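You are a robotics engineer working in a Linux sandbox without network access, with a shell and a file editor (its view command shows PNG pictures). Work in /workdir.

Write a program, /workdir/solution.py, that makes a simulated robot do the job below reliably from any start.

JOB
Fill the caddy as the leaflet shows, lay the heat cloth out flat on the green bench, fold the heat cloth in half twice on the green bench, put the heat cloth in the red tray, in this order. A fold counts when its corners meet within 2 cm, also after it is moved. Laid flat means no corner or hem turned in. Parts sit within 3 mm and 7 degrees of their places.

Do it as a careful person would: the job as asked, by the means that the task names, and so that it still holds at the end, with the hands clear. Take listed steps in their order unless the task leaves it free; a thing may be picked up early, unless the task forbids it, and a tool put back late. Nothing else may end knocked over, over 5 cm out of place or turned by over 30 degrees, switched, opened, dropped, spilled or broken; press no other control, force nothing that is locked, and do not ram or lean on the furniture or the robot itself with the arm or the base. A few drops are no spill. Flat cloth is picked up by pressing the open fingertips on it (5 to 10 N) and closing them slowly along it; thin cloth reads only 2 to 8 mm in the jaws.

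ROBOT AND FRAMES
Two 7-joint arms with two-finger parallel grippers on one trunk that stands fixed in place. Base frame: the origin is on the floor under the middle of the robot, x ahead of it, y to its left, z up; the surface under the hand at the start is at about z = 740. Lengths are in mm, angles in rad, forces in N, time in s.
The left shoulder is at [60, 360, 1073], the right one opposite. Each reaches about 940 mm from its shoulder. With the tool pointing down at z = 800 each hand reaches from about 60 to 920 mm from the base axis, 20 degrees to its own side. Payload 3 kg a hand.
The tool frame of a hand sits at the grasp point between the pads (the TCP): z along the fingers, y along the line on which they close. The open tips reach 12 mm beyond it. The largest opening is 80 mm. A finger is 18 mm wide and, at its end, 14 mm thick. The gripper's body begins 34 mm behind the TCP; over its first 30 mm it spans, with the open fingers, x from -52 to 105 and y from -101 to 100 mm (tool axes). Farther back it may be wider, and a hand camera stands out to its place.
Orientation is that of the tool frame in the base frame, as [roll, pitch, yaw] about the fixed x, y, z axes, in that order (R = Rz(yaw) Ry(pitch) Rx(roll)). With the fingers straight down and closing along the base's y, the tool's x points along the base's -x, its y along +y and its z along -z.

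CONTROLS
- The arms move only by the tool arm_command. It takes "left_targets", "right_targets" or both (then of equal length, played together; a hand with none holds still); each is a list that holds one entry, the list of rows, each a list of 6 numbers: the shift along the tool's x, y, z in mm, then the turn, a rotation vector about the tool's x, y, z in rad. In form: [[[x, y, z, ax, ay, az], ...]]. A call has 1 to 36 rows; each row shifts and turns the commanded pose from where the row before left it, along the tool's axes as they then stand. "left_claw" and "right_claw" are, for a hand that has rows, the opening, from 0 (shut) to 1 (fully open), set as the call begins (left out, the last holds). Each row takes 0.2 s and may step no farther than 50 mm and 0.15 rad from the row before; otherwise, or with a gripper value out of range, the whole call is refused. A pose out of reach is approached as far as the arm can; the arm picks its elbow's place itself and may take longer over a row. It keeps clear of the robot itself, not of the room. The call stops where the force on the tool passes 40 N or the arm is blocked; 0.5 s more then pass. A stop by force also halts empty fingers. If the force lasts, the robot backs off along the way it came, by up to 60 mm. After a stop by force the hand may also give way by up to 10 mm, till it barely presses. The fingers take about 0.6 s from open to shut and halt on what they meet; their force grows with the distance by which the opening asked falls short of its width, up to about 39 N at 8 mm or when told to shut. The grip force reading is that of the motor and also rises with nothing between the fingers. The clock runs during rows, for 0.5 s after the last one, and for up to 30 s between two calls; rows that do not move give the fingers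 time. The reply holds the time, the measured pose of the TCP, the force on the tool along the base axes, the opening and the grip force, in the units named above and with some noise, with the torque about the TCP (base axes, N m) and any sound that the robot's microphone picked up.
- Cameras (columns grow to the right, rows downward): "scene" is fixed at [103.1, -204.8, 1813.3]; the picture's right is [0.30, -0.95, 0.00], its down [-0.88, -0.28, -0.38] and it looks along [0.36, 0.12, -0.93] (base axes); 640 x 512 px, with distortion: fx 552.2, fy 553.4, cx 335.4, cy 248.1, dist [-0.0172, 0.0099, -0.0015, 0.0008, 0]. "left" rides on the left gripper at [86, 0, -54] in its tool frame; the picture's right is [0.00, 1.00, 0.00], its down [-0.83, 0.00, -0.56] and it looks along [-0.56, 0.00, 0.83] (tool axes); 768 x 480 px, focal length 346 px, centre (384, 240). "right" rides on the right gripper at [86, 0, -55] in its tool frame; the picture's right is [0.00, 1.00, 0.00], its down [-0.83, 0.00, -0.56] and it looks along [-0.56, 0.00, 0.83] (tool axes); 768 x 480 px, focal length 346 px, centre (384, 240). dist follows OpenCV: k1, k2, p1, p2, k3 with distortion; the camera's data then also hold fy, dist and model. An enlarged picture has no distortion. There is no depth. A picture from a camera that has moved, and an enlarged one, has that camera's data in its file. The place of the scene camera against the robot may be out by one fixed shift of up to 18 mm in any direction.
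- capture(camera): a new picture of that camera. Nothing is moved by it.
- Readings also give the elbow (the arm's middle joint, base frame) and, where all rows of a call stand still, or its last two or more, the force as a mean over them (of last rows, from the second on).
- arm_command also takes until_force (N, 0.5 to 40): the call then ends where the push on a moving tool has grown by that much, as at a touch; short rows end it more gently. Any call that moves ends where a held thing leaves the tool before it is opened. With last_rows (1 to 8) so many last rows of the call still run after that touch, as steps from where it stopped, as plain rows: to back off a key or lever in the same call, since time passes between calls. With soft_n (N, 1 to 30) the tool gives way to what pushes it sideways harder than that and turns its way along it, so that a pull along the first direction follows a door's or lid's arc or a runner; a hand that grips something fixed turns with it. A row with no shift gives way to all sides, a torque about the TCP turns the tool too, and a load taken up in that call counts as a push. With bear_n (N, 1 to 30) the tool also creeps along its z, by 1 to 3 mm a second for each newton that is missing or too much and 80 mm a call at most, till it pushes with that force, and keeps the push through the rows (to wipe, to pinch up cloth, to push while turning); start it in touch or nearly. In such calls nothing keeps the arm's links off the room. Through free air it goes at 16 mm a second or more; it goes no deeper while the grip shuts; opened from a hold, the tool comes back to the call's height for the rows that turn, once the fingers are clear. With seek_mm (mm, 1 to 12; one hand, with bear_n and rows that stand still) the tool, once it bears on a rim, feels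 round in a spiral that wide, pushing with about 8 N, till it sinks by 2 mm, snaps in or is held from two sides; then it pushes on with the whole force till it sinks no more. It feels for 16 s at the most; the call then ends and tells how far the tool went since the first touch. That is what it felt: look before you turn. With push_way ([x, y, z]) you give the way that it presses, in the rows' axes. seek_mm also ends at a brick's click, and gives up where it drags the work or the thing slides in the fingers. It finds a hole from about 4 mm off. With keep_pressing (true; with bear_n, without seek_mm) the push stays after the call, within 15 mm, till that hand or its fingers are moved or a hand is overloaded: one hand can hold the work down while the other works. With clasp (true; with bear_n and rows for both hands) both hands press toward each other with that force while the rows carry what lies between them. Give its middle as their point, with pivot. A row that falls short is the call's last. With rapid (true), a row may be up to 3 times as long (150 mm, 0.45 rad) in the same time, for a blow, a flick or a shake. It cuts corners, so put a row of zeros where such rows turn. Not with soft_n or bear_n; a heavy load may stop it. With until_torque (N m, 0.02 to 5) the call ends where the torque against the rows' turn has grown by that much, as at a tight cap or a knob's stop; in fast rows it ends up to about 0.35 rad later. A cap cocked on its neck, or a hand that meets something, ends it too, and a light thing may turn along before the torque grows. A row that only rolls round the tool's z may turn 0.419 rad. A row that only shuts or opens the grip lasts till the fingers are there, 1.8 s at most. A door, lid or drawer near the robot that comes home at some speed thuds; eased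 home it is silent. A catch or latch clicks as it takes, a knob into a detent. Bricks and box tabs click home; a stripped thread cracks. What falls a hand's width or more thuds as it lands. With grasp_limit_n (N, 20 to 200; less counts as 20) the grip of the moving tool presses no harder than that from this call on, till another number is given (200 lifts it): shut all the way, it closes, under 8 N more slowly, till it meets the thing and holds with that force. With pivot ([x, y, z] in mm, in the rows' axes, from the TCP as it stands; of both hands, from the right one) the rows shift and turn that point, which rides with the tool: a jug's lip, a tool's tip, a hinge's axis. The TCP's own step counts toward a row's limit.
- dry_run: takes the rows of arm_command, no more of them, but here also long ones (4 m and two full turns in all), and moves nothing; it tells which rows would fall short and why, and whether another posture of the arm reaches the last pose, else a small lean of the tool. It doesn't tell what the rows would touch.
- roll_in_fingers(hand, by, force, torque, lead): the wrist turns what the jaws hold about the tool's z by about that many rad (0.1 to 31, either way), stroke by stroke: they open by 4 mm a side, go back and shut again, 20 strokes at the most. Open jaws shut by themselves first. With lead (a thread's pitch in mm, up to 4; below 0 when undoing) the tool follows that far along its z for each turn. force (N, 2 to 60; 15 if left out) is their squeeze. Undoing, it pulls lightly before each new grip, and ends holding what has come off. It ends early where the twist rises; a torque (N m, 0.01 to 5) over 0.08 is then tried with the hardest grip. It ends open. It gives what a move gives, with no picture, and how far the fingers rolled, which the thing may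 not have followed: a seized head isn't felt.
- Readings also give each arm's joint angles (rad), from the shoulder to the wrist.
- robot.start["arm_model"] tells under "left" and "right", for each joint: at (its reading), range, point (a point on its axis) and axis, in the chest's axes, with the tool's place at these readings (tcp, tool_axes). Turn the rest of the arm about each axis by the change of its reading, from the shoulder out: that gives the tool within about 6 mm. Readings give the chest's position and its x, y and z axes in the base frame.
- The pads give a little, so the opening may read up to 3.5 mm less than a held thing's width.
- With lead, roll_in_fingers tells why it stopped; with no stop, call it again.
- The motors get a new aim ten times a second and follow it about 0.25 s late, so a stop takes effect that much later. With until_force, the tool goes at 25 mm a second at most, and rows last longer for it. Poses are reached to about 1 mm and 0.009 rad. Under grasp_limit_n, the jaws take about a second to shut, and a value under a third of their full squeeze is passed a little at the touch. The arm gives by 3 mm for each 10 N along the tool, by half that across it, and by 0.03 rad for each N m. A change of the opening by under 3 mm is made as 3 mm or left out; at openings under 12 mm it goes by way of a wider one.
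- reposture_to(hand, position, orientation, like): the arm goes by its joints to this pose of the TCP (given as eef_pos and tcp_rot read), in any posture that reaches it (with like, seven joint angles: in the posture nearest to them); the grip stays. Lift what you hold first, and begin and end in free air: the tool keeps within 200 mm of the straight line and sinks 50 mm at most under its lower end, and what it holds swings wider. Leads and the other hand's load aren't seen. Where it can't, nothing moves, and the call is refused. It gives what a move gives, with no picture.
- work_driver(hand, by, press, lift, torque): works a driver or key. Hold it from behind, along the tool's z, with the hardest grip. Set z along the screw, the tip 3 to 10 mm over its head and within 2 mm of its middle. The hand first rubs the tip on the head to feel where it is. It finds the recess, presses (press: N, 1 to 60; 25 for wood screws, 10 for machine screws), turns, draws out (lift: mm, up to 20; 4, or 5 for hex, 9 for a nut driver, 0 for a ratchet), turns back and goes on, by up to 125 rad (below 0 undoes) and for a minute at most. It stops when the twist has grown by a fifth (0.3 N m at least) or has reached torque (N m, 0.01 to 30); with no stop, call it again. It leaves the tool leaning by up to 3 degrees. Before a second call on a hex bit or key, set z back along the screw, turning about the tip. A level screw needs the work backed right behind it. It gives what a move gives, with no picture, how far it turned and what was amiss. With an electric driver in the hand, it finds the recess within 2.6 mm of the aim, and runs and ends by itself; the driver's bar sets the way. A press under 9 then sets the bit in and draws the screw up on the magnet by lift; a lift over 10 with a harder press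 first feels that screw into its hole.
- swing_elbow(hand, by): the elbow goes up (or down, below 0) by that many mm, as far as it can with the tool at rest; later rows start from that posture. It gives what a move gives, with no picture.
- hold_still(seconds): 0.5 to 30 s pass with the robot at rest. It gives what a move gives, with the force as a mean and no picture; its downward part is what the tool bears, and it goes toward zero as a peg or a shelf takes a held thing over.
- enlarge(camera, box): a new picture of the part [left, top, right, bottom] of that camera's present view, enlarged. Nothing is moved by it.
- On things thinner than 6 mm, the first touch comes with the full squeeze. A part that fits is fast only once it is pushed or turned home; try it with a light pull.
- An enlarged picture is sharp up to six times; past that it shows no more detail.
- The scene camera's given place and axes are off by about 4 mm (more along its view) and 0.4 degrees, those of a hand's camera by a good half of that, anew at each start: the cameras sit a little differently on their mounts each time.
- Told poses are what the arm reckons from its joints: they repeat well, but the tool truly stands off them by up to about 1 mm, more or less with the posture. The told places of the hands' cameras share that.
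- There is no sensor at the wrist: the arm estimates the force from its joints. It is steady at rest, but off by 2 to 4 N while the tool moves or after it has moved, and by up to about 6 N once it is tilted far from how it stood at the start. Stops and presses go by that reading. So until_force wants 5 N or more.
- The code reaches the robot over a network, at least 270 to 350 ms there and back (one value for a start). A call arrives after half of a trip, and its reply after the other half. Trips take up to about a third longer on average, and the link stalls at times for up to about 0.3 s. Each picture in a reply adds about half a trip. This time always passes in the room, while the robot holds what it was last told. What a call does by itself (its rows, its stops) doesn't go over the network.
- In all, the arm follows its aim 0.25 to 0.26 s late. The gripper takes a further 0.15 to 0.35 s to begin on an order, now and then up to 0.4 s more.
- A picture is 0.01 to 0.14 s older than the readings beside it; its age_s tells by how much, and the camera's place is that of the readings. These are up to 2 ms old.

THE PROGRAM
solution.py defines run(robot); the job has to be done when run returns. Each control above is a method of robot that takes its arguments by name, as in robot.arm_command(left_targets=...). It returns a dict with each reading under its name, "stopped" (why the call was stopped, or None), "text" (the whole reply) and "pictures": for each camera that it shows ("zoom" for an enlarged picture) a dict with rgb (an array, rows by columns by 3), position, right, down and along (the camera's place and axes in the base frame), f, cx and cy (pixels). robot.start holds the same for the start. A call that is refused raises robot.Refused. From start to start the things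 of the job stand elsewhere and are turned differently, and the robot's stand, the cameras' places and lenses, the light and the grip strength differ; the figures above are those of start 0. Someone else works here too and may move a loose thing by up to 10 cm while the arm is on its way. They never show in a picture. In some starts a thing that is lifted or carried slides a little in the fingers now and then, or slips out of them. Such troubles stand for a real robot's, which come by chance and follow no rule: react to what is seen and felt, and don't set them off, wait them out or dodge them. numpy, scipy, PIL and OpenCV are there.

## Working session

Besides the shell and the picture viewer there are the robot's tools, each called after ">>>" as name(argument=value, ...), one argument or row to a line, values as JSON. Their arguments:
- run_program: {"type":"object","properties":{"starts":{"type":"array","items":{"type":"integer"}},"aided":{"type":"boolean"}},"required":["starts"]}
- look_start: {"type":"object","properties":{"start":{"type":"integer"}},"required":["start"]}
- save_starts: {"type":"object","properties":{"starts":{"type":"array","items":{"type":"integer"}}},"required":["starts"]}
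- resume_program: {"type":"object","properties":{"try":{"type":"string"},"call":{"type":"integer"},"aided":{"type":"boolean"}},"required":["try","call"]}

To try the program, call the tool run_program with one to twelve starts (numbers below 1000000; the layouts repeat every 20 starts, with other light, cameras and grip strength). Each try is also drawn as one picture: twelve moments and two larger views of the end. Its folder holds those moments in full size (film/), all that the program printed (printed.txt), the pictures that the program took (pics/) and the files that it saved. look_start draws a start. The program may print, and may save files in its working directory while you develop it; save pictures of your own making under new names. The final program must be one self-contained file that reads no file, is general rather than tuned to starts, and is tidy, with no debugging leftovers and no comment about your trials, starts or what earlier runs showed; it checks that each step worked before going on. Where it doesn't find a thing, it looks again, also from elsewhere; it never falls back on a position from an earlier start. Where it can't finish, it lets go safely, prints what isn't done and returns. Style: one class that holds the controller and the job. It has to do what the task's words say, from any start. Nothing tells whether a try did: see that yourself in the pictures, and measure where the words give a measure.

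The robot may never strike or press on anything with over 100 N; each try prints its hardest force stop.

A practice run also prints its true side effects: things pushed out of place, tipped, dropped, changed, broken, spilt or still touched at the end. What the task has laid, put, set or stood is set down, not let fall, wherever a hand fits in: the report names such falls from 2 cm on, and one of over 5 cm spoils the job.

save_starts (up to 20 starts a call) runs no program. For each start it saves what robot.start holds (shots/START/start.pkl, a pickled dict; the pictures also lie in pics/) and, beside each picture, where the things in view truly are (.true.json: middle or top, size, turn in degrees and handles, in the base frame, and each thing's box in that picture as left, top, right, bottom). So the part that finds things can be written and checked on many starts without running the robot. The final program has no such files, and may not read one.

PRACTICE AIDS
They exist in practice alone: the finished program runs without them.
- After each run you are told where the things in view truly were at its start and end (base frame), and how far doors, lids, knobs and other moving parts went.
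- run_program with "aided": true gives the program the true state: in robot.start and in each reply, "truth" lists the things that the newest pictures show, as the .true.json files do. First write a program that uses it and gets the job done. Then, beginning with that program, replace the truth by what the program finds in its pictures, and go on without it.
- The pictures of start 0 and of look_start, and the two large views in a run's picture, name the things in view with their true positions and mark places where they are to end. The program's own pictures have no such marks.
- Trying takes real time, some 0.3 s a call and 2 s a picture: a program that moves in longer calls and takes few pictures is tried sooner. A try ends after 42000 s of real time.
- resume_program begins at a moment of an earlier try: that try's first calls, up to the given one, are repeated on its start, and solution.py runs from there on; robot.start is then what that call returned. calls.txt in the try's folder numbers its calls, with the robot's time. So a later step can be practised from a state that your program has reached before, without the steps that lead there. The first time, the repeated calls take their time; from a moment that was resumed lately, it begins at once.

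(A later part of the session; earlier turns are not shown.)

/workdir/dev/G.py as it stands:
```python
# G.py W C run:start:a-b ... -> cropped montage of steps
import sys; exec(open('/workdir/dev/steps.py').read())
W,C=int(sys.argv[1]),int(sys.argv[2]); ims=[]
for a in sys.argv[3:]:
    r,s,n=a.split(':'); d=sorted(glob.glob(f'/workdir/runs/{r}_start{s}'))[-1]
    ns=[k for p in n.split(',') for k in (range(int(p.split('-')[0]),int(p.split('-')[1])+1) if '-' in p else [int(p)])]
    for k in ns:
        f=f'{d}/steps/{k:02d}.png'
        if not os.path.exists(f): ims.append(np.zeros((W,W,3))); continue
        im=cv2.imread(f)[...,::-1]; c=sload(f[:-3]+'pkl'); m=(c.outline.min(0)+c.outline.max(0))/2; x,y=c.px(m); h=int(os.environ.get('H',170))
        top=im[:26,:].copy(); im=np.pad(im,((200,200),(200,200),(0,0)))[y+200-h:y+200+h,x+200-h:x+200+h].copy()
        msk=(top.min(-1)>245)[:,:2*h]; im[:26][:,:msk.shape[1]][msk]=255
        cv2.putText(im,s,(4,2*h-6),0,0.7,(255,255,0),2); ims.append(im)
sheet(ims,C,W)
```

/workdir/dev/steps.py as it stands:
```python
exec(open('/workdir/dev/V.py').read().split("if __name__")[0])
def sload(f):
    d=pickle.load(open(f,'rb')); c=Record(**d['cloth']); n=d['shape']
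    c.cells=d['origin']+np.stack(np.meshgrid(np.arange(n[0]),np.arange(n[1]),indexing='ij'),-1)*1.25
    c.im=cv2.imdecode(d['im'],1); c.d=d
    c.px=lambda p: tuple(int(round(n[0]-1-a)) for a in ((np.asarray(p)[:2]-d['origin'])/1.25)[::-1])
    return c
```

>>> run_program(
  starts=[140,141,142,143,145,146,147,148,149,150,151,152],
  aided=true,
)

```text
start 140: the program ran to its end; ended at 821 s after 358 calls; force stops 0; side effects: none; picture: runs/097_start140/film.png
truly, at the start (base frame, mm): wooden caddy middle [434.0, 250.0, 757.0], turned 25.0 degrees; green stringer tube middle [587.0, 342.0, 797.0], turned -82.0 degrees; red stringer tube middle [608.0, 216.0, 797.0], turned -75.0 degrees; blue stringer tube middle [428.0, 53.0, 797.0], turned -102.0 degrees; black stringer tube middle [591.0, 126.0, 797.0], turned -124.0 degrees; short candle middle [283.0, 350.0, 779.0], turned -97.0 degrees; short candle middle [257.0, 141.0, 779.0], turned -62.0 degrees; candle block middle [532.0, 37.0, 765.0], turned -132.0 degrees; glue bottle middle [347.0, -111.0, 784.0], turned 85.0 degrees; heat cloth middle [491.0, -115.0, 759.0], its own corners [[451.0, -11.0, 741.0], [424.0, -156.0, 753.0], [492.0, -268.0, 753.0], [606.0, -71.0, 741.0]], 37% lying open; green bench top [570.0, -107.0, 740.0], turned 90.0 degrees; kit tray top [440.0, -485.0, 744.0], turned -90.0 degrees; leaflet middle [771.0, 85.0, 873.0], turned -80.0 degrees; red tray middle [440.0, -485.0, 755.0], turned -90.0 degrees
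truly, at the end (base frame, mm): wooden caddy middle [431.0, 246.0, 757.0], turned 23.0 degrees; green stringer tube middle [478.0, 296.0, 805.0], turned -83.0 degrees; red stringer tube middle [362.0, 247.0, 805.0], turned -76.0 degrees; blue stringer tube middle [439.0, 280.0, 805.0], turned -105.0 degrees; black stringer tube middle [401.0, 264.0, 805.0], turned -127.0 degrees; short candle middle [424.0, 212.0, 787.0], turned -127.0 degrees; short candle middle [387.0, 197.0, 787.0], turned -67.0 degrees; candle block middle [459.0, 227.0, 773.0], turned -157.0 degrees; glue bottle middle [496.0, 244.0, 792.0], turned 83.0 degrees; heat cloth middle [428.0, -130.0, 746.0], its own corners [[430.0, -118.0, 743.0], [407.0, 0.0, 742.0], [625.0, -45.0, 741.0], [509.0, -238.0, 744.0]], 57% lying open; green bench top [570.0, -107.0, 740.0], turned 90.0 degrees; kit tray top [440.0, -485.0, 744.0], turned -90.0 degrees; red tray middle [440.0, -485.0, 755.0], turned -90.0 degrees

start 141: the program ran to its end; ended at 922 s after 408 calls; force stops 0; side effects: none; picture: runs/097_start141/film.png
truly, at the start (base frame, mm): wooden caddy middle [622.0, 442.0, 757.0], turned 170.0 degrees; green stringer tube middle [615.0, 309.0, 797.0], turned -89.0 degrees; red stringer tube middle [674.0, 297.0, 797.0], turned -68.0 degrees; blue stringer tube middle [591.0, 164.0, 797.0], turned -65.0 degrees; black stringer tube middle [718.0, 58.0, 797.0], turned -79.0 degrees; short candle middle [504.0, 272.0, 779.0], turned -123.0 degrees; short candle middle [383.0, 342.0, 779.0], turned -121.0 degrees; candle block middle [603.0, 235.0, 765.0], turned 101.0 degrees; glue bottle middle [425.0, 175.0, 784.0], turned -49.0 degrees; heat cloth middle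 [546.0, -106.0, 760.0], its own corners [[539.0, -5.0, 741.0], [491.0, -136.0, 753.0], [505.0, -260.0, 762.0], [667.0, -60.0, 741.0]], 37% lying open; green bench top [670.0, -57.0, 740.0], turned 90.0 degrees; leaflet middle [867.0, 215.0, 873.0], turned -89.0 degrees; red tray middle [540.0, -435.0, 755.0], turned -90.0 degrees
truly, at the end (base frame, mm): wooden caddy middle [623.0, 441.0, 757.0], turned 169.0 degrees; green stringer tube middle [556.0, 425.0, 805.0], turned -90.0 degrees; red stringer tube middle [680.0, 401.0, 805.0], turned -68.0 degrees; blue stringer tube middle [597.0, 417.0, 805.0], turned -58.0 degrees; black stringer tube middle [639.0, 409.0, 805.0], turned -80.0 degrees; short candle middle [647.0, 465.0, 787.0], turned -105.0 degrees; short candle middle [688.0, 457.0, 787.0], turned -122.0 degrees; candle block middle [610.0, 472.0, 773.0], turned 169.0 degrees; glue bottle middle [568.0, 479.0, 792.0], turned -44.0 degrees; heat cloth middle [617.0, -51.0, 742.0], its own corners [[675.0, 124.0, 741.0], [665.0, 119.0, 741.0], [716.0, -204.0, 741.0], [712.0, -207.0, 751.0]], 51% lying open; green bench top [670.0, -57.0, 740.0], turned 90.0 degrees; kit tray top [540.0, -435.0, 744.0], turned -90.0 degrees; red tray middle [540.0, -435.0, 755.0], turned -90.0 degrees

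start 142: the program ran to its end; ended at 822 s after 351 calls; force stops 0; side effects: none; picture: runs/097_start142/film.png
truly, at the start (base frame, mm): wooden caddy middle [596.0, 367.0, 757.0], turned 86.0 degrees; green stringer tube middle [702.0, 461.0, 797.0], turned -86.0 degrees; red stringer tube middle [698.0, 403.0, 797.0], turned -86.0 degrees; blue stringer tube middle [702.0, 346.0, 797.0], turned -56.0 degrees; black stringer tube middle [728.0, 124.0, 797.0], turned -104.0 degrees; short candle middle [531.0, 549.0, 779.0], turned -94.0 degrees; short candle middle [591.0, 499.0, 779.0], turned -55.0 degrees; candle block middle [506.0, 127.0, 765.0], turned -53.0 degrees; glue bottle middle [572.0, 576.0, 784.0], turned -99.0 degrees; heat cloth middle [589.0, 22.0, 760.0], its own corners [[553.0, 127.0, 747.0], [508.0, 3.0, 746.0], [546.0, -110.0, 741.0], [729.0, 63.0, 741.0]], 34% lying open; green bench top [720.0, 43.0, 740.0], turned 90.0 degrees; kit tray top [590.0, -335.0, 744.0], turned -90.0 degrees; red tray middle [590.0, -335.0, 755.0], turned -90.0 degrees
truly, at the end (base frame, mm): wooden caddy middle [598.0, 362.0, 757.0], turned 85.0 degrees; green stringer tube middle [576.0, 427.0, 805.0], turned -86.0 degrees; red stringer tube middle [565.0, 302.0, 805.0], turned -86.0 degrees; blue stringer tube middle [573.0, 385.0, 805.0], turned -56.0 degrees; black stringer tube middle [568.0, 343.0, 805.0], turned -104.0 degrees; short candle middle [621.0, 300.0, 787.0], turned -91.0 degrees; short candle middle [624.0, 341.0, 787.0], turned -82.0 degrees; candle block middle [628.0, 378.0, 773.0], turned -95.0 degrees; glue bottle middle [632.0, 419.0, 792.0], turned -103.0 degrees; heat cloth middle [592.0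, -21.0, 741.0], its own corners [[756.0, 147.0, 748.0], [757.0, -188.0, 755.0], [426.0, -191.0, 748.0], [428.0, 143.0, 753.0]], 100% lying open; green bench top [720.0, 43.0, 740.0], turned 90.0 degrees; kit tray top [590.0, -335.0, 744.0], turned -90.0 degrees; red tray middle [590.0, -335.0, 755.0], turned -90.0 degrees

start 143: the program ran to its end; ended at 841 s after 340 calls; force stops 0; side effects: none; picture: runs/097_start143/film.png
truly, at the start (base frame, mm): wooden caddy middle [455.0, 296.0, 757.0], turned -107.0 degrees; green stringer tube middle [437.0, 440.0, 797.0], turned -109.0 degrees; red stringer tube middle [579.0, 364.0, 797.0], turned -104.0 degrees; blue stringer tube middle [564.0, 216.0, 797.0], turned -107.0 degrees; black stringer tube middle [669.0, 171.0, 797.0], turned -62.0 degrees; short candle middle [345.0, 414.0, 779.0], turned -54.0 degrees; short candle middle [426.0, 501.0, 779.0], turned -60.0 degrees; candle block middle [261.0, 315.0, 765.0], turned -32.0 degrees; glue bottle middle [310.0, 159.0, 784.0], turned 168.0 degrees; heat cloth middle [496.0, 13.0, 762.0], its own corners [[455.0, 98.0, 749.0], [431.0, -33.0, 743.0], [518.0, -133.0, 741.0], [519.0, 81.0, 741.0]], 29% lying open; kit tray top [440.0, -335.0, 744.0], turned -90.0 degrees; leaflet middle [713.0, 423.0, 873.0], turned -91.0 degrees; red tray middle [440.0, -335.0, 755.0], turned -90.0 degrees
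truly, at the end (base frame, mm): wooden caddy middle [460.0, 302.0, 757.0], turned -111.0 degrees; green stringer tube middle [464.0, 233.0, 805.0], turned -116.0 degrees; red stringer tube middle [510.0, 351.0, 805.0], turned -110.0 degrees; blue stringer tube middle [479.0, 273.0, 805.0], turned -114.0 degrees; black stringer tube middle [494.0, 312.0, 805.0], turned -69.0 degrees; short candle middle [456.0, 368.0, 787.0], turned 23.0 degrees; short candle middle [442.0, 330.0, 787.0], turned -90.0 degrees; candle block middle [428.0, 295.0, 773.0], turned -111.0 degrees; glue bottle middle [412.0, 257.0, 792.0], turned 148.0 degrees; heat cloth middle [530.0, 1.0, 741.0], its own corners [[708.0, 154.0, 746.0], [690.0, -175.0, 743.0], [358.0, -158.0, 750.0], [374.0, 176.0, 743.0]], 100% lying open; green bench top [570.0, 43.0, 740.0], turned 90.0 degrees; kit tray top [440.0, -335.0, 744.0], turned -90.0 degrees; red tray middle [440.0, -335.0, 755.0], turned -90.0 degrees; leaflet middle [713.0, 423.0, 873.0], turned -91.0 degrees

start 145: the program ran to its end; ended at 849 s after 372 calls; force stops 2, the hardest at 81 N; side effects: none; picture: runs/097_start145/film.png
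truly, at the start (base frame, mm): wooden caddy middle [531.0, 165.0, 757.0], turned 81.0 degrees; green stringer tube middle [609.0, 420.0, 797.0], turned -71.0 degrees; red stringer tube middle [620.0, 305.0, 797.0], turned -116.0 degrees; blue stringer tube middle [691.0, 158.0, 797.0], turned -70.0 degrees; black stringer tube middle [665.0, 112.0, 797.0], turned -74.0 degrees; short candle middle [464.0, 464.0, 779.0], turned -91.0 degrees; short candle middle [431.0, 255.0, 779.0], turned -122.0 degrees; candle block middle [650.0, 478.0, 765.0], turned 20.0 degrees; glue bottle middle [556.0, 418.0, 784.0], turned -143.0 degrees; heat cloth middle [563.0, -28.0, 759.0], its own corners [[559.0, 71.0, 750.0], [470.0, -29.0, 741.0], [527.0, -171.0, 741.0], [660.0, -26.0, 741.0]], 38% lying open; green bench top [670.0, -7.0, 740.0], turned 90.0 degrees; kit tray top [540.0, -385.0, 744.0], turned -90.0 degrees; red tray middle [540.0, -385.0, 755.0], turned -90.0 degrees; leaflet middle [833.0, 195.0, 873.0], turned -88.0 degrees
truly, at the end (base frame, mm): wooden caddy middle [530.0, 167.0, 757.0], turned 79.0 degrees; green stringer tube middle [514.0, 235.0, 805.0], turned -74.0 degrees; red stringer tube middle [490.0, 110.0, 805.0], turned -116.0 degrees; blue stringer tube middle [506.0, 193.0, 805.0], turned -76.0 degrees; black stringer tube middle [497.0, 152.0, 805.0], turned -76.0 degrees; short candle middle [546.0, 103.0, 787.0], turned -89.0 degrees; short candle middle [553.0, 143.0, 787.0], turned -114.0 degrees; candle block middle [561.0, 179.0, 773.0], turned -11.0 degrees; glue bottle middle [568.0, 221.0, 792.0], turned -144.0 degrees; heat cloth middle [470.0, -114.0, 749.0], its own corners [[381.0, -122.0, 741.0], [555.0, 53.0, 756.0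], [416.0, -153.0, 742.0], [379.0, -271.0, 741.0]], 39% lying open; green bench top [670.0, -7.0, 740.0], turned 90.0 degrees; kit tray top [541.0, -387.0, 744.0], turned -90.0 degrees; red tray middle [541.0, -387.0, 755.0], turned -90.0 degrees

start 146: the program ran to its end; ended at 851 s after 343 calls; force stops 0; side effects: none; picture: runs/097_start146/film.png
truly, at the start (base frame, mm): wooden caddy middle [446.0, 227.0, 757.0], turned -84.0 degrees; green stringer tube middle [590.0, 392.0, 797.0], turned -123.0 degrees; red stringer tube middle [572.0, 202.0, 797.0], turned -84.0 degrees; blue stringer tube middle [609.0, 295.0, 797.0], turned -84.0 degrees; black stringer tube middle [630.0, 222.0, 797.0], turned -128.0 degrees; short candle middle [398.0, 441.0, 779.0], turned -66.0 degrees; short candle middle [311.0, 361.0, 779.0], turned -79.0 degrees; candle block middle [589.0, 520.0, 765.0], turned -144.0 degrees; glue bottle middle [323.0, 151.0, 784.0], turned 113.0 degrees; heat cloth middle [581.0, -35.0, 758.0], its own corners [[565.0, 28.0, 741.0], [535.0, -104.0, 752.0], [598.0, -187.0, 741.0], [690.0, 72.0, 741.0]], 37% lying open; green bench top [620.0, -7.0, 740.0], turned 90.0 degrees; kit tray top [490.0, -385.0, 744.0], turned -90.0 degrees; leaflet middle [806.0, 272.0, 873.0], turned -97.0 degrees; red tray middle [490.0, -385.0, 755.0], turned -90.0 degrees
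truly, at the end (base frame, mm): wooden caddy middle [436.0, 225.0, 757.0], turned -80.0 degrees; green stringer tube middle [474.0, 167.0, 805.0], turned -119.0 degrees; red stringer tube middle [452.0, 292.0, 805.0], turned -80.0 degrees; blue stringer tube middle [467.0, 209.0, 805.0], turned -79.0 degrees; black stringer tube middle [459.0, 251.0, 805.0], turned -124.0 degrees; short candle middle [397.0, 279.0, 787.0], turned -66.0 degrees; short candle middle [405.0, 239.0, 787.0], turned -93.0 degrees; candle block middle [411.0, 202.0, 773.0], turned -169.0 degrees; glue bottle middle [418.0, 162.0, 792.0], turned 112.0 degrees; heat cloth middle [468.0, -75.0, 741.0], its own corners [[308.0, 90.0, 744.0], [328.0, -226.0, 741.0], [597.0, -239.0, 741.0], [600.0, 88.0, 741.0]], 94% lying open; green bench top [620.0, -7.0, 740.0], turned 90.0 degrees; kit tray top [490.0, -385.0, 744.0], turned -90.0 degrees; red tray middle [490.0, -385.0, 755.0], turned -90.0 degrees

start 147: the program ran to its end; ended at 848 s after 358 calls; force stops 2, the hardest at 56 N; side effects: none; picture: runs/097_start147/film.png
truly, at the start (base frame, mm): wooden caddy middle [425.0, 160.0, 757.0], turned -64.0 degrees; green stringer tube middle [485.0, 374.0, 797.0], turned -62.0 degrees; red stringer tube middle [593.0, 285.0, 797.0], turned -114.0 degrees; blue stringer tube middle [574.0, 229.0, 797.0], turned -60.0 degrees; black stringer tube middle [553.0, 113.0, 797.0], turned -92.0 degrees; short candle middle [424.0, 359.0, 779.0], turned -79.0 degrees; short candle middle [279.0, 314.0, 779.0], turned -125.0 degrees; candle block middle [618.0, 75.0, 765.0], turned 82.0 degrees; glue bottle middle [507.0, 304.0, 784.0], turned 15.0 degrees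; heat cloth middle [498.0, -114.0, 763.0], its own corners [[503.0, -33.0, 741.0], [423.0, -134.0, 741.0], [492.0, -257.0, 741.0], [569.0, -38.0, 741.0]], 26% lying open; green bench top [570.0, -57.0, 740.0], turned 90.0 degrees; kit tray top [440.0, -435.0, 744.0], turned -90.0 degrees; leaflet middle [774.0, 292.0, 873.0], turned -85.0 degrees; red tray middle [440.0, -435.0, 755.0], turned -90.0 degrees
truly, at the end (base frame, mm): wooden caddy middle [423.0, 162.0, 757.0], turned -65.0 degrees; green stringer tube middle [475.0, 117.0, 805.0], turned -63.0 degrees; red stringer tube middle [421.0, 231.0, 805.0], turned -114.0 degrees; blue stringer tube middle [457.0, 155.0, 805.0], turned -60.0 degrees; black stringer tube middle [439.0, 193.0, 805.0], turned -93.0 degrees; short candle middle [389.0, 167.0, 787.0], turned -119.0 degrees; short candle middle [371.0, 204.0, 787.0], turned 146.0 degrees; candle block middle [406.0, 133.0, 773.0], turned 116.0 degrees; glue bottle middle [422.0, 96.0, 792.0], turned 21.0 degrees; heat cloth middle [487.0, -162.0, 742.0], its own corners [[275.0, -66.0, 741.0], [401.0, -307.0, 751.0], [689.0, -268.0, 741.0], [588.0, 49.0, 747.0]], 93% lying open; green bench top [570.0, -57.0, 740.0], turned 90.0 degrees; kit tray top [442.0, -434.0, 744.0], turned -90.0 degrees; red tray middle [442.0, -434.0, 755.0], turned -90.0 degrees; leaflet middle [774.0, 292.0, 873.0], turned -85.0 degrees

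start 148: the program ran to its end; ended at 851 s after 355 calls; force stops 1, the hardest at 50 N; side effects: none; picture: runs/097_start148/film.png
truly, at the start (base frame, mm): wooden caddy middle [492.0, 326.0, 757.0], turned -89.0 degrees; green stringer tube middle [668.0, 486.0, 797.0], turned -87.0 degrees; red stringer tube middle [720.0, 428.0, 797.0], turned -87.0 degrees; blue stringer tube middle [665.0, 399.0, 797.0], turned -61.0 degrees; black stringer tube middle [650.0, 316.0, 797.0], turned -108.0 degrees; short candle middle [440.0, 580.0, 779.0], turned -115.0 degrees; short candle middle [352.0, 464.0, 779.0], turned -64.0 degrees; candle block middle [693.0, 231.0, 765.0], turned -144.0 degrees; glue bottle middle [551.0, 538.0, 784.0], turned -169.0 degrees; heat cloth middle [561.0, 25.0, 758.0], its own corners [[534.0, 115.0, 741.0], [492.0, -28.0, 741.0], [585.0, -119.0, 741.0], [669.0, 106.0, 741.0]], 33% lying open; green bench top [670.0, 93.0, 740.0], turned 90.0 degrees; red tray middle [540.0, -285.0, 755.0], turned -90.0 degrees; leaflet middle [862.0, 405.0, 873.0], turned -86.0 degrees
truly, at the end (base frame, mm): wooden caddy middle [495.0, 331.0, 757.0], turned -89.0 degrees; green stringer tube middle [525.0, 269.0, 805.0], turned -85.0 degrees; red stringer tube middle [522.0, 395.0, 805.0], turned -85.0 degrees; blue stringer tube middle [524.0, 311.0, 805.0], turned -60.0 degrees; black stringer tube middle [523.0, 352.0, 805.0], turned -106.0 degrees; short candle middle [466.0, 390.0, 787.0], turned -111.0 degrees; short candle middle [467.0, 349.0, 787.0], turned -153.0 degrees; candle block middle [467.0, 312.0, 773.0], turned -179.0 degrees; glue bottle middle [469.0, 270.0, 792.0], turned -168.0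 degrees; heat cloth middle [639.0, 136.0, 754.0], its own corners [[701.0, 25.0, 748.0], [704.0, 141.0, 754.0], [637.0, 133.0, 770.0], [605.0, 194.0, 760.0]], 23% lying open; green bench top [670.0, 93.0, 740.0], turned 90.0 degrees; kit tray top [540.0, -285.0, 744.0], turned -90.0 degrees; red tray middle [540.0, -285.0, 755.0], turned -90.0 degrees

start 149: the program ran to its end; ended at 872 s after 387 calls; force stops 0; side effects: none; picture: runs/097_start149/film.png
truly, at the start (base frame, mm): wooden caddy middle [580.0, 441.0, 757.0], turned 126.0 degrees; green stringer tube middle [741.0, 432.0, 797.0], turned -65.0 degrees; red stringer tube middle [730.0, 391.0, 797.0], turned -91.0 degrees; blue stringer tube middle [643.0, 191.0, 797.0], turned -107.0 degrees; black stringer tube middle [755.0, 119.0, 797.0], turned -72.0 degrees; short candle middle [448.0, 495.0, 779.0], turned -93.0 degrees; short candle middle [440.0, 378.0, 779.0], turned -80.0 degrees; candle block middle [577.0, 227.0, 765.0], turned -7.0 degrees; glue bottle middle [508.0, 84.0, 784.0], turned -35.0 degrees; heat cloth middle [610.0, 59.0, 759.0], its own corners [[569.0, 108.0, 741.0], [542.0, 26.0, 744.0], [646.0, -66.0, 741.0], [699.0, 174.0, 741.0]], 32% lying open; green bench top [720.0, 43.0, 740.0], turned 90.0 degrees; kit tray top [590.0, -335.0, 744.0], turned -90.0 degrees; red tray middle [590.0, -335.0, 755.0], turned -90.0 degrees
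truly, at the end (base frame, mm): wooden caddy middle [581.0, 440.0, 757.0], turned 125.0 degrees; green stringer tube middle [522.0, 475.0, 805.0], turned -65.0 degrees; red stringer tube middle [595.0, 372.0, 805.0], turned -91.0 degrees; blue stringer tube middle [546.0, 442.0, 805.0], turned -108.0 degrees; black stringer tube middle [569.0, 407.0, 805.0], turned -72.0 degrees; short candle middle [614.0, 440.0, 787.0], turned -142.0 degrees; short candle middle [638.0, 406.0, 787.0], turned -78.0 degrees; candle block middle [593.0, 471.0, 773.0], turned 35.0 degrees; glue bottle middle [569.0, 504.0, 792.0], turned 1.0 degrees; heat cloth middle [572.0, -3.0, 741.0], its own corners [[743.0, 153.0, 744.0], [723.0, -160.0, 741.0], [397.0, -159.0, 741.0], [416.0, 173.0, 749.0]], 99% lying open; green bench top [720.0, 43.0, 740.0], turned 90.0 degrees; kit tray top [590.0, -337.0, 744.0], turned -90.0 degrees; red tray middle [590.0, -337.0, 755.0], turned -90.0 degrees

start 150: the program ran to its end; ended at 825 s after 348 calls; force stops 1, the hardest at 42 N; side effects: none; picture: runs/097_start150/film.png
truly, at the start (base frame, mm): wooden caddy middle [469.0, 394.0, 757.0], turned 88.0 degrees; green stringer tube middle [564.0, 405.0, 797.0], turned -91.0 degrees; red stringer tube middle [567.0, 348.0, 797.0], turned -87.0 degrees; blue stringer tube middle [515.0, 185.0, 797.0], turned -56.0 degrees; black stringer tube middle [507.0, 238.0, 797.0], turned -64.0 degrees; short candle middle [290.0, 385.0, 779.0], turned -112.0 degrees; short candle middle [366.0, 433.0, 779.0], turned -116.0 degrees; candle block middle [412.0, 204.0, 765.0], turned -146.0 degrees; glue bottle middle [269.0, 275.0, 784.0], turned 101.0 degrees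; heat cloth middle [508.0, -64.0, 759.0], its own corners [[496.0, -3.0, 741.0], [446.0, -122.0, 747.0], [509.0, -206.0, 741.0], [565.0, 8.0, 741.0]], 30% lying open; green bench top [570.0, -7.0, 740.0], turned 90.0 degrees; kit tray top [440.0, -385.0, 744.0], turned -90.0 degrees; leaflet middle [709.0, 362.0, 873.0], turned -87.0 degrees
truly, at the end (base frame, mm): wooden caddy middle [471.0, 392.0, 757.0], turned 86.0 degrees; green stringer tube middle [447.0, 457.0, 805.0], turned -96.0 degrees; red stringer tube middle [440.0, 331.0, 805.0], turned -91.0 degrees; blue stringer tube middle [444.0, 415.0, 805.0], turned -59.0 degrees; black stringer tube middle [441.0, 373.0, 805.0], turned -68.0 degrees; short candle middle [496.0, 331.0, 787.0], turned -114.0 degrees; short candle middle [498.0, 372.0, 787.0], turned -107.0 degrees; candle block middle [501.0, 409.0, 773.0], turned 176.0 degrees; glue bottle middle [504.0, 451.0, 792.0], turned 142.0 degrees; heat cloth middle [534.0, -48.0, 743.0], its own corners [[653.0, 100.0, 743.0], [632.0, -228.0, 744.0], [351.0, -182.0, 743.0], [418.0, 123.0, 741.0]], 87% lying open; green bench top [570.0, -7.0, 740.0], turned 90.0 degrees; kit tray top [440.0, -385.0, 744.0], turned -90.0 degrees; red tray middle [440.0, -385.0, 755.0], turned -90.0 degrees; leaflet middle [717.0, 377.0, 873.0], turned -85.0 degrees

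start 151: the program ran to its end; ended at 836 s after 337 calls; force stops 1, the hardest at 40 N; side effects: none; picture: runs/097_start151/film.png
truly, at the start (base frame, mm): wooden caddy middle [476.0, 293.0, 757.0], turned -123.0 degrees; green stringer tube middle [583.0, 456.0, 797.0], turned -56.0 degrees; red stringer tube middle [595.0, 357.0, 797.0], turned -89.0 degrees; blue stringer tube middle [631.0, 309.0, 797.0], turned -107.0 degrees; black stringer tube middle [658.0, 125.0, 797.0], turned -72.0 degrees; short candle middle [480.0, 460.0, 779.0], turned -117.0 degrees; short candle middle [383.0, 448.0, 779.0], turned -62.0 degrees; candle block middle [485.0, 511.0, 765.0], turned 169.0 degrees; glue bottle middle [303.0, 305.0, 784.0], turned 95.0 degrees; heat cloth middle [565.0, -33.0, 759.0], its own corners [[544.0, 47.0, 741.0], [512.0, -82.0, 743.0], [588.0, -185.0, 741.0], [664.0, 34.0, 741.0]], 37% lying open; green bench top [620.0, 43.0, 740.0], turned 90.0 degrees; kit tray top [490.0, -335.0, 744.0], turned -90.0 degrees; leaflet middle [787.0, 378.0, 873.0], turned -83.0 degrees; red tray middle [490.0, -335.0, 755.0], turned -90.0 degrees
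truly, at the end (base frame, mm): wooden caddy middle [478.0, 293.0, 757.0], turned -124.0 degrees; green stringer tube middle [466.0, 225.0, 805.0], turned -57.0 degrees; red stringer tube middle [537.0, 329.0, 805.0], turned -89.0 degrees; blue stringer tube middle [489.0, 260.0, 805.0], turned -109.0 degrees; black stringer tube middle [513.0, 295.0, 805.0], turned -72.0 degrees; short candle middle [465.0, 325.0, 787.0], turned 177.0 degrees; short candle middle [489.0, 358.0, 787.0], turned -74.0 degrees; candle block middle [444.0, 294.0, 773.0], turned 146.0 degrees; glue bottle middle [423.0, 260.0, 792.0], turned -39.0 degrees; heat cloth middle [521.0, -10.0, 741.0], its own corners [[359.0, 147.0, 741.0], [364.0, -179.0, 744.0], [694.0, -160.0, 741.0], [642.0, 157.0, 746.0]], 93% lying open; green bench top [620.0, 43.0, 740.0], turned 90.0 degrees; kit tray top [490.0, -335.0, 744.0], turned -90.0 degrees; red tray middle [490.0, -335.0, 755.0], turned -90.0 degrees

start 152: the program ran to its end; ended at 840 s after 336 calls; force stops 0; side effects: none; picture: runs/097_start152/film.png
truly, at the start (base frame, mm): wooden caddy middle [473.0, 296.0, 757.0], turned -10.0 degrees; green stringer tube middle [582.0, 468.0, 797.0], turned -111.0 degrees; red stringer tube middle [610.0, 372.0, 797.0], turned -72.0 degrees; blue stringer tube middle [611.0, 309.0, 797.0], turned -105.0 degrees; black stringer tube middle [621.0, 246.0, 797.0], turned -100.0 degrees; short candle middle [458.0, 558.0, 779.0], turned -105.0 degrees; short candle middle [402.0, 422.0, 779.0], turned -64.0 degrees; candle block middle [449.0, 185.0, 765.0], turned 178.0 degrees; glue bottle middle [509.0, 158.0, 784.0], turned -104.0 degrees; heat cloth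 middle [556.0, -5.0, 760.0], its own corners [[575.0, 80.0, 741.0], [473.0, -22.0, 741.0], [504.0, -140.0, 741.0], [664.0, 49.0, 769.0]], 31% lying open; green bench top [620.0, 43.0, 740.0], turned 90.0 degrees; kit tray top [490.0, -335.0, 744.0], turned -90.0 degrees; leaflet middle [751.0, 257.0, 873.0], turned -91.0 degrees; red tray middle [490.0, -335.0, 755.0], turned -90.0 degrees
truly, at the end (base frame, mm): wooden caddy middle [468.0, 297.0, 757.0], turned -10.0 degrees; green stringer tube middle [534.0, 314.0, 805.0], turned -112.0 degrees; red stringer tube middle [410.0, 335.0, 805.0], turned -74.0 degrees; blue stringer tube middle [493.0, 321.0, 805.0], turned -104.0 degrees; black stringer tube middle [452.0, 328.0, 805.0], turned -100.0 degrees; short candle middle [403.0, 279.0, 787.0], turned -100.0 degrees; short candle middle [444.0, 273.0, 787.0], turned -80.0 degrees; candle block middle [481.0, 266.0, 773.0], turned -10.0 degrees; glue bottle middle [521.0, 259.0, 792.0], turned -104.0 degrees; heat cloth middle [483.0, -118.0, 746.0], its own corners [[314.0, 36.0, 741.0], [348.0, -250.0, 741.0], [619.0, -269.0, 741.0], [636.0, 22.0, 741.0]], 74% lying open; green bench top [620.0, 43.0, 740.0], turned 90.0 degrees; kit tray top [491.0, -337.0, 744.0], turned -90.0 degrees; red tray middle [491.0, -337.0, 755.0], turned -90.0 degrees; leaflet middle [751.0, 257.0, 873.0], turned -91.0 degrees
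```

```bash
cd /workdir; H=200 python dev/G.py 200 9 097:140:1-9 097:141:1-9 097:142:1-9 097:143:1-9 097:145:1-9 097:146:1-9; cp v/m.png v/m1.png; H=200 python dev/G.py 200 9 097:147:1-9 097:148:1-9 097:149:1-9 097:150:1-9 097:151:1-9 097:152:1-9; for d in runs/097*; do echo $d $(ls $d/steps/*.png | wc -l); done
```

```text
runs/097_start140 9
runs/097_start141 8
runs/097_start142 9
runs/097_start143 6
runs/097_start145 5
runs/097_start146 5
runs/097_start147 9
runs/097_start148 9
runs/097_start149 11
runs/097_start150 7
runs/097_start151 7
runs/097_start152 7
```

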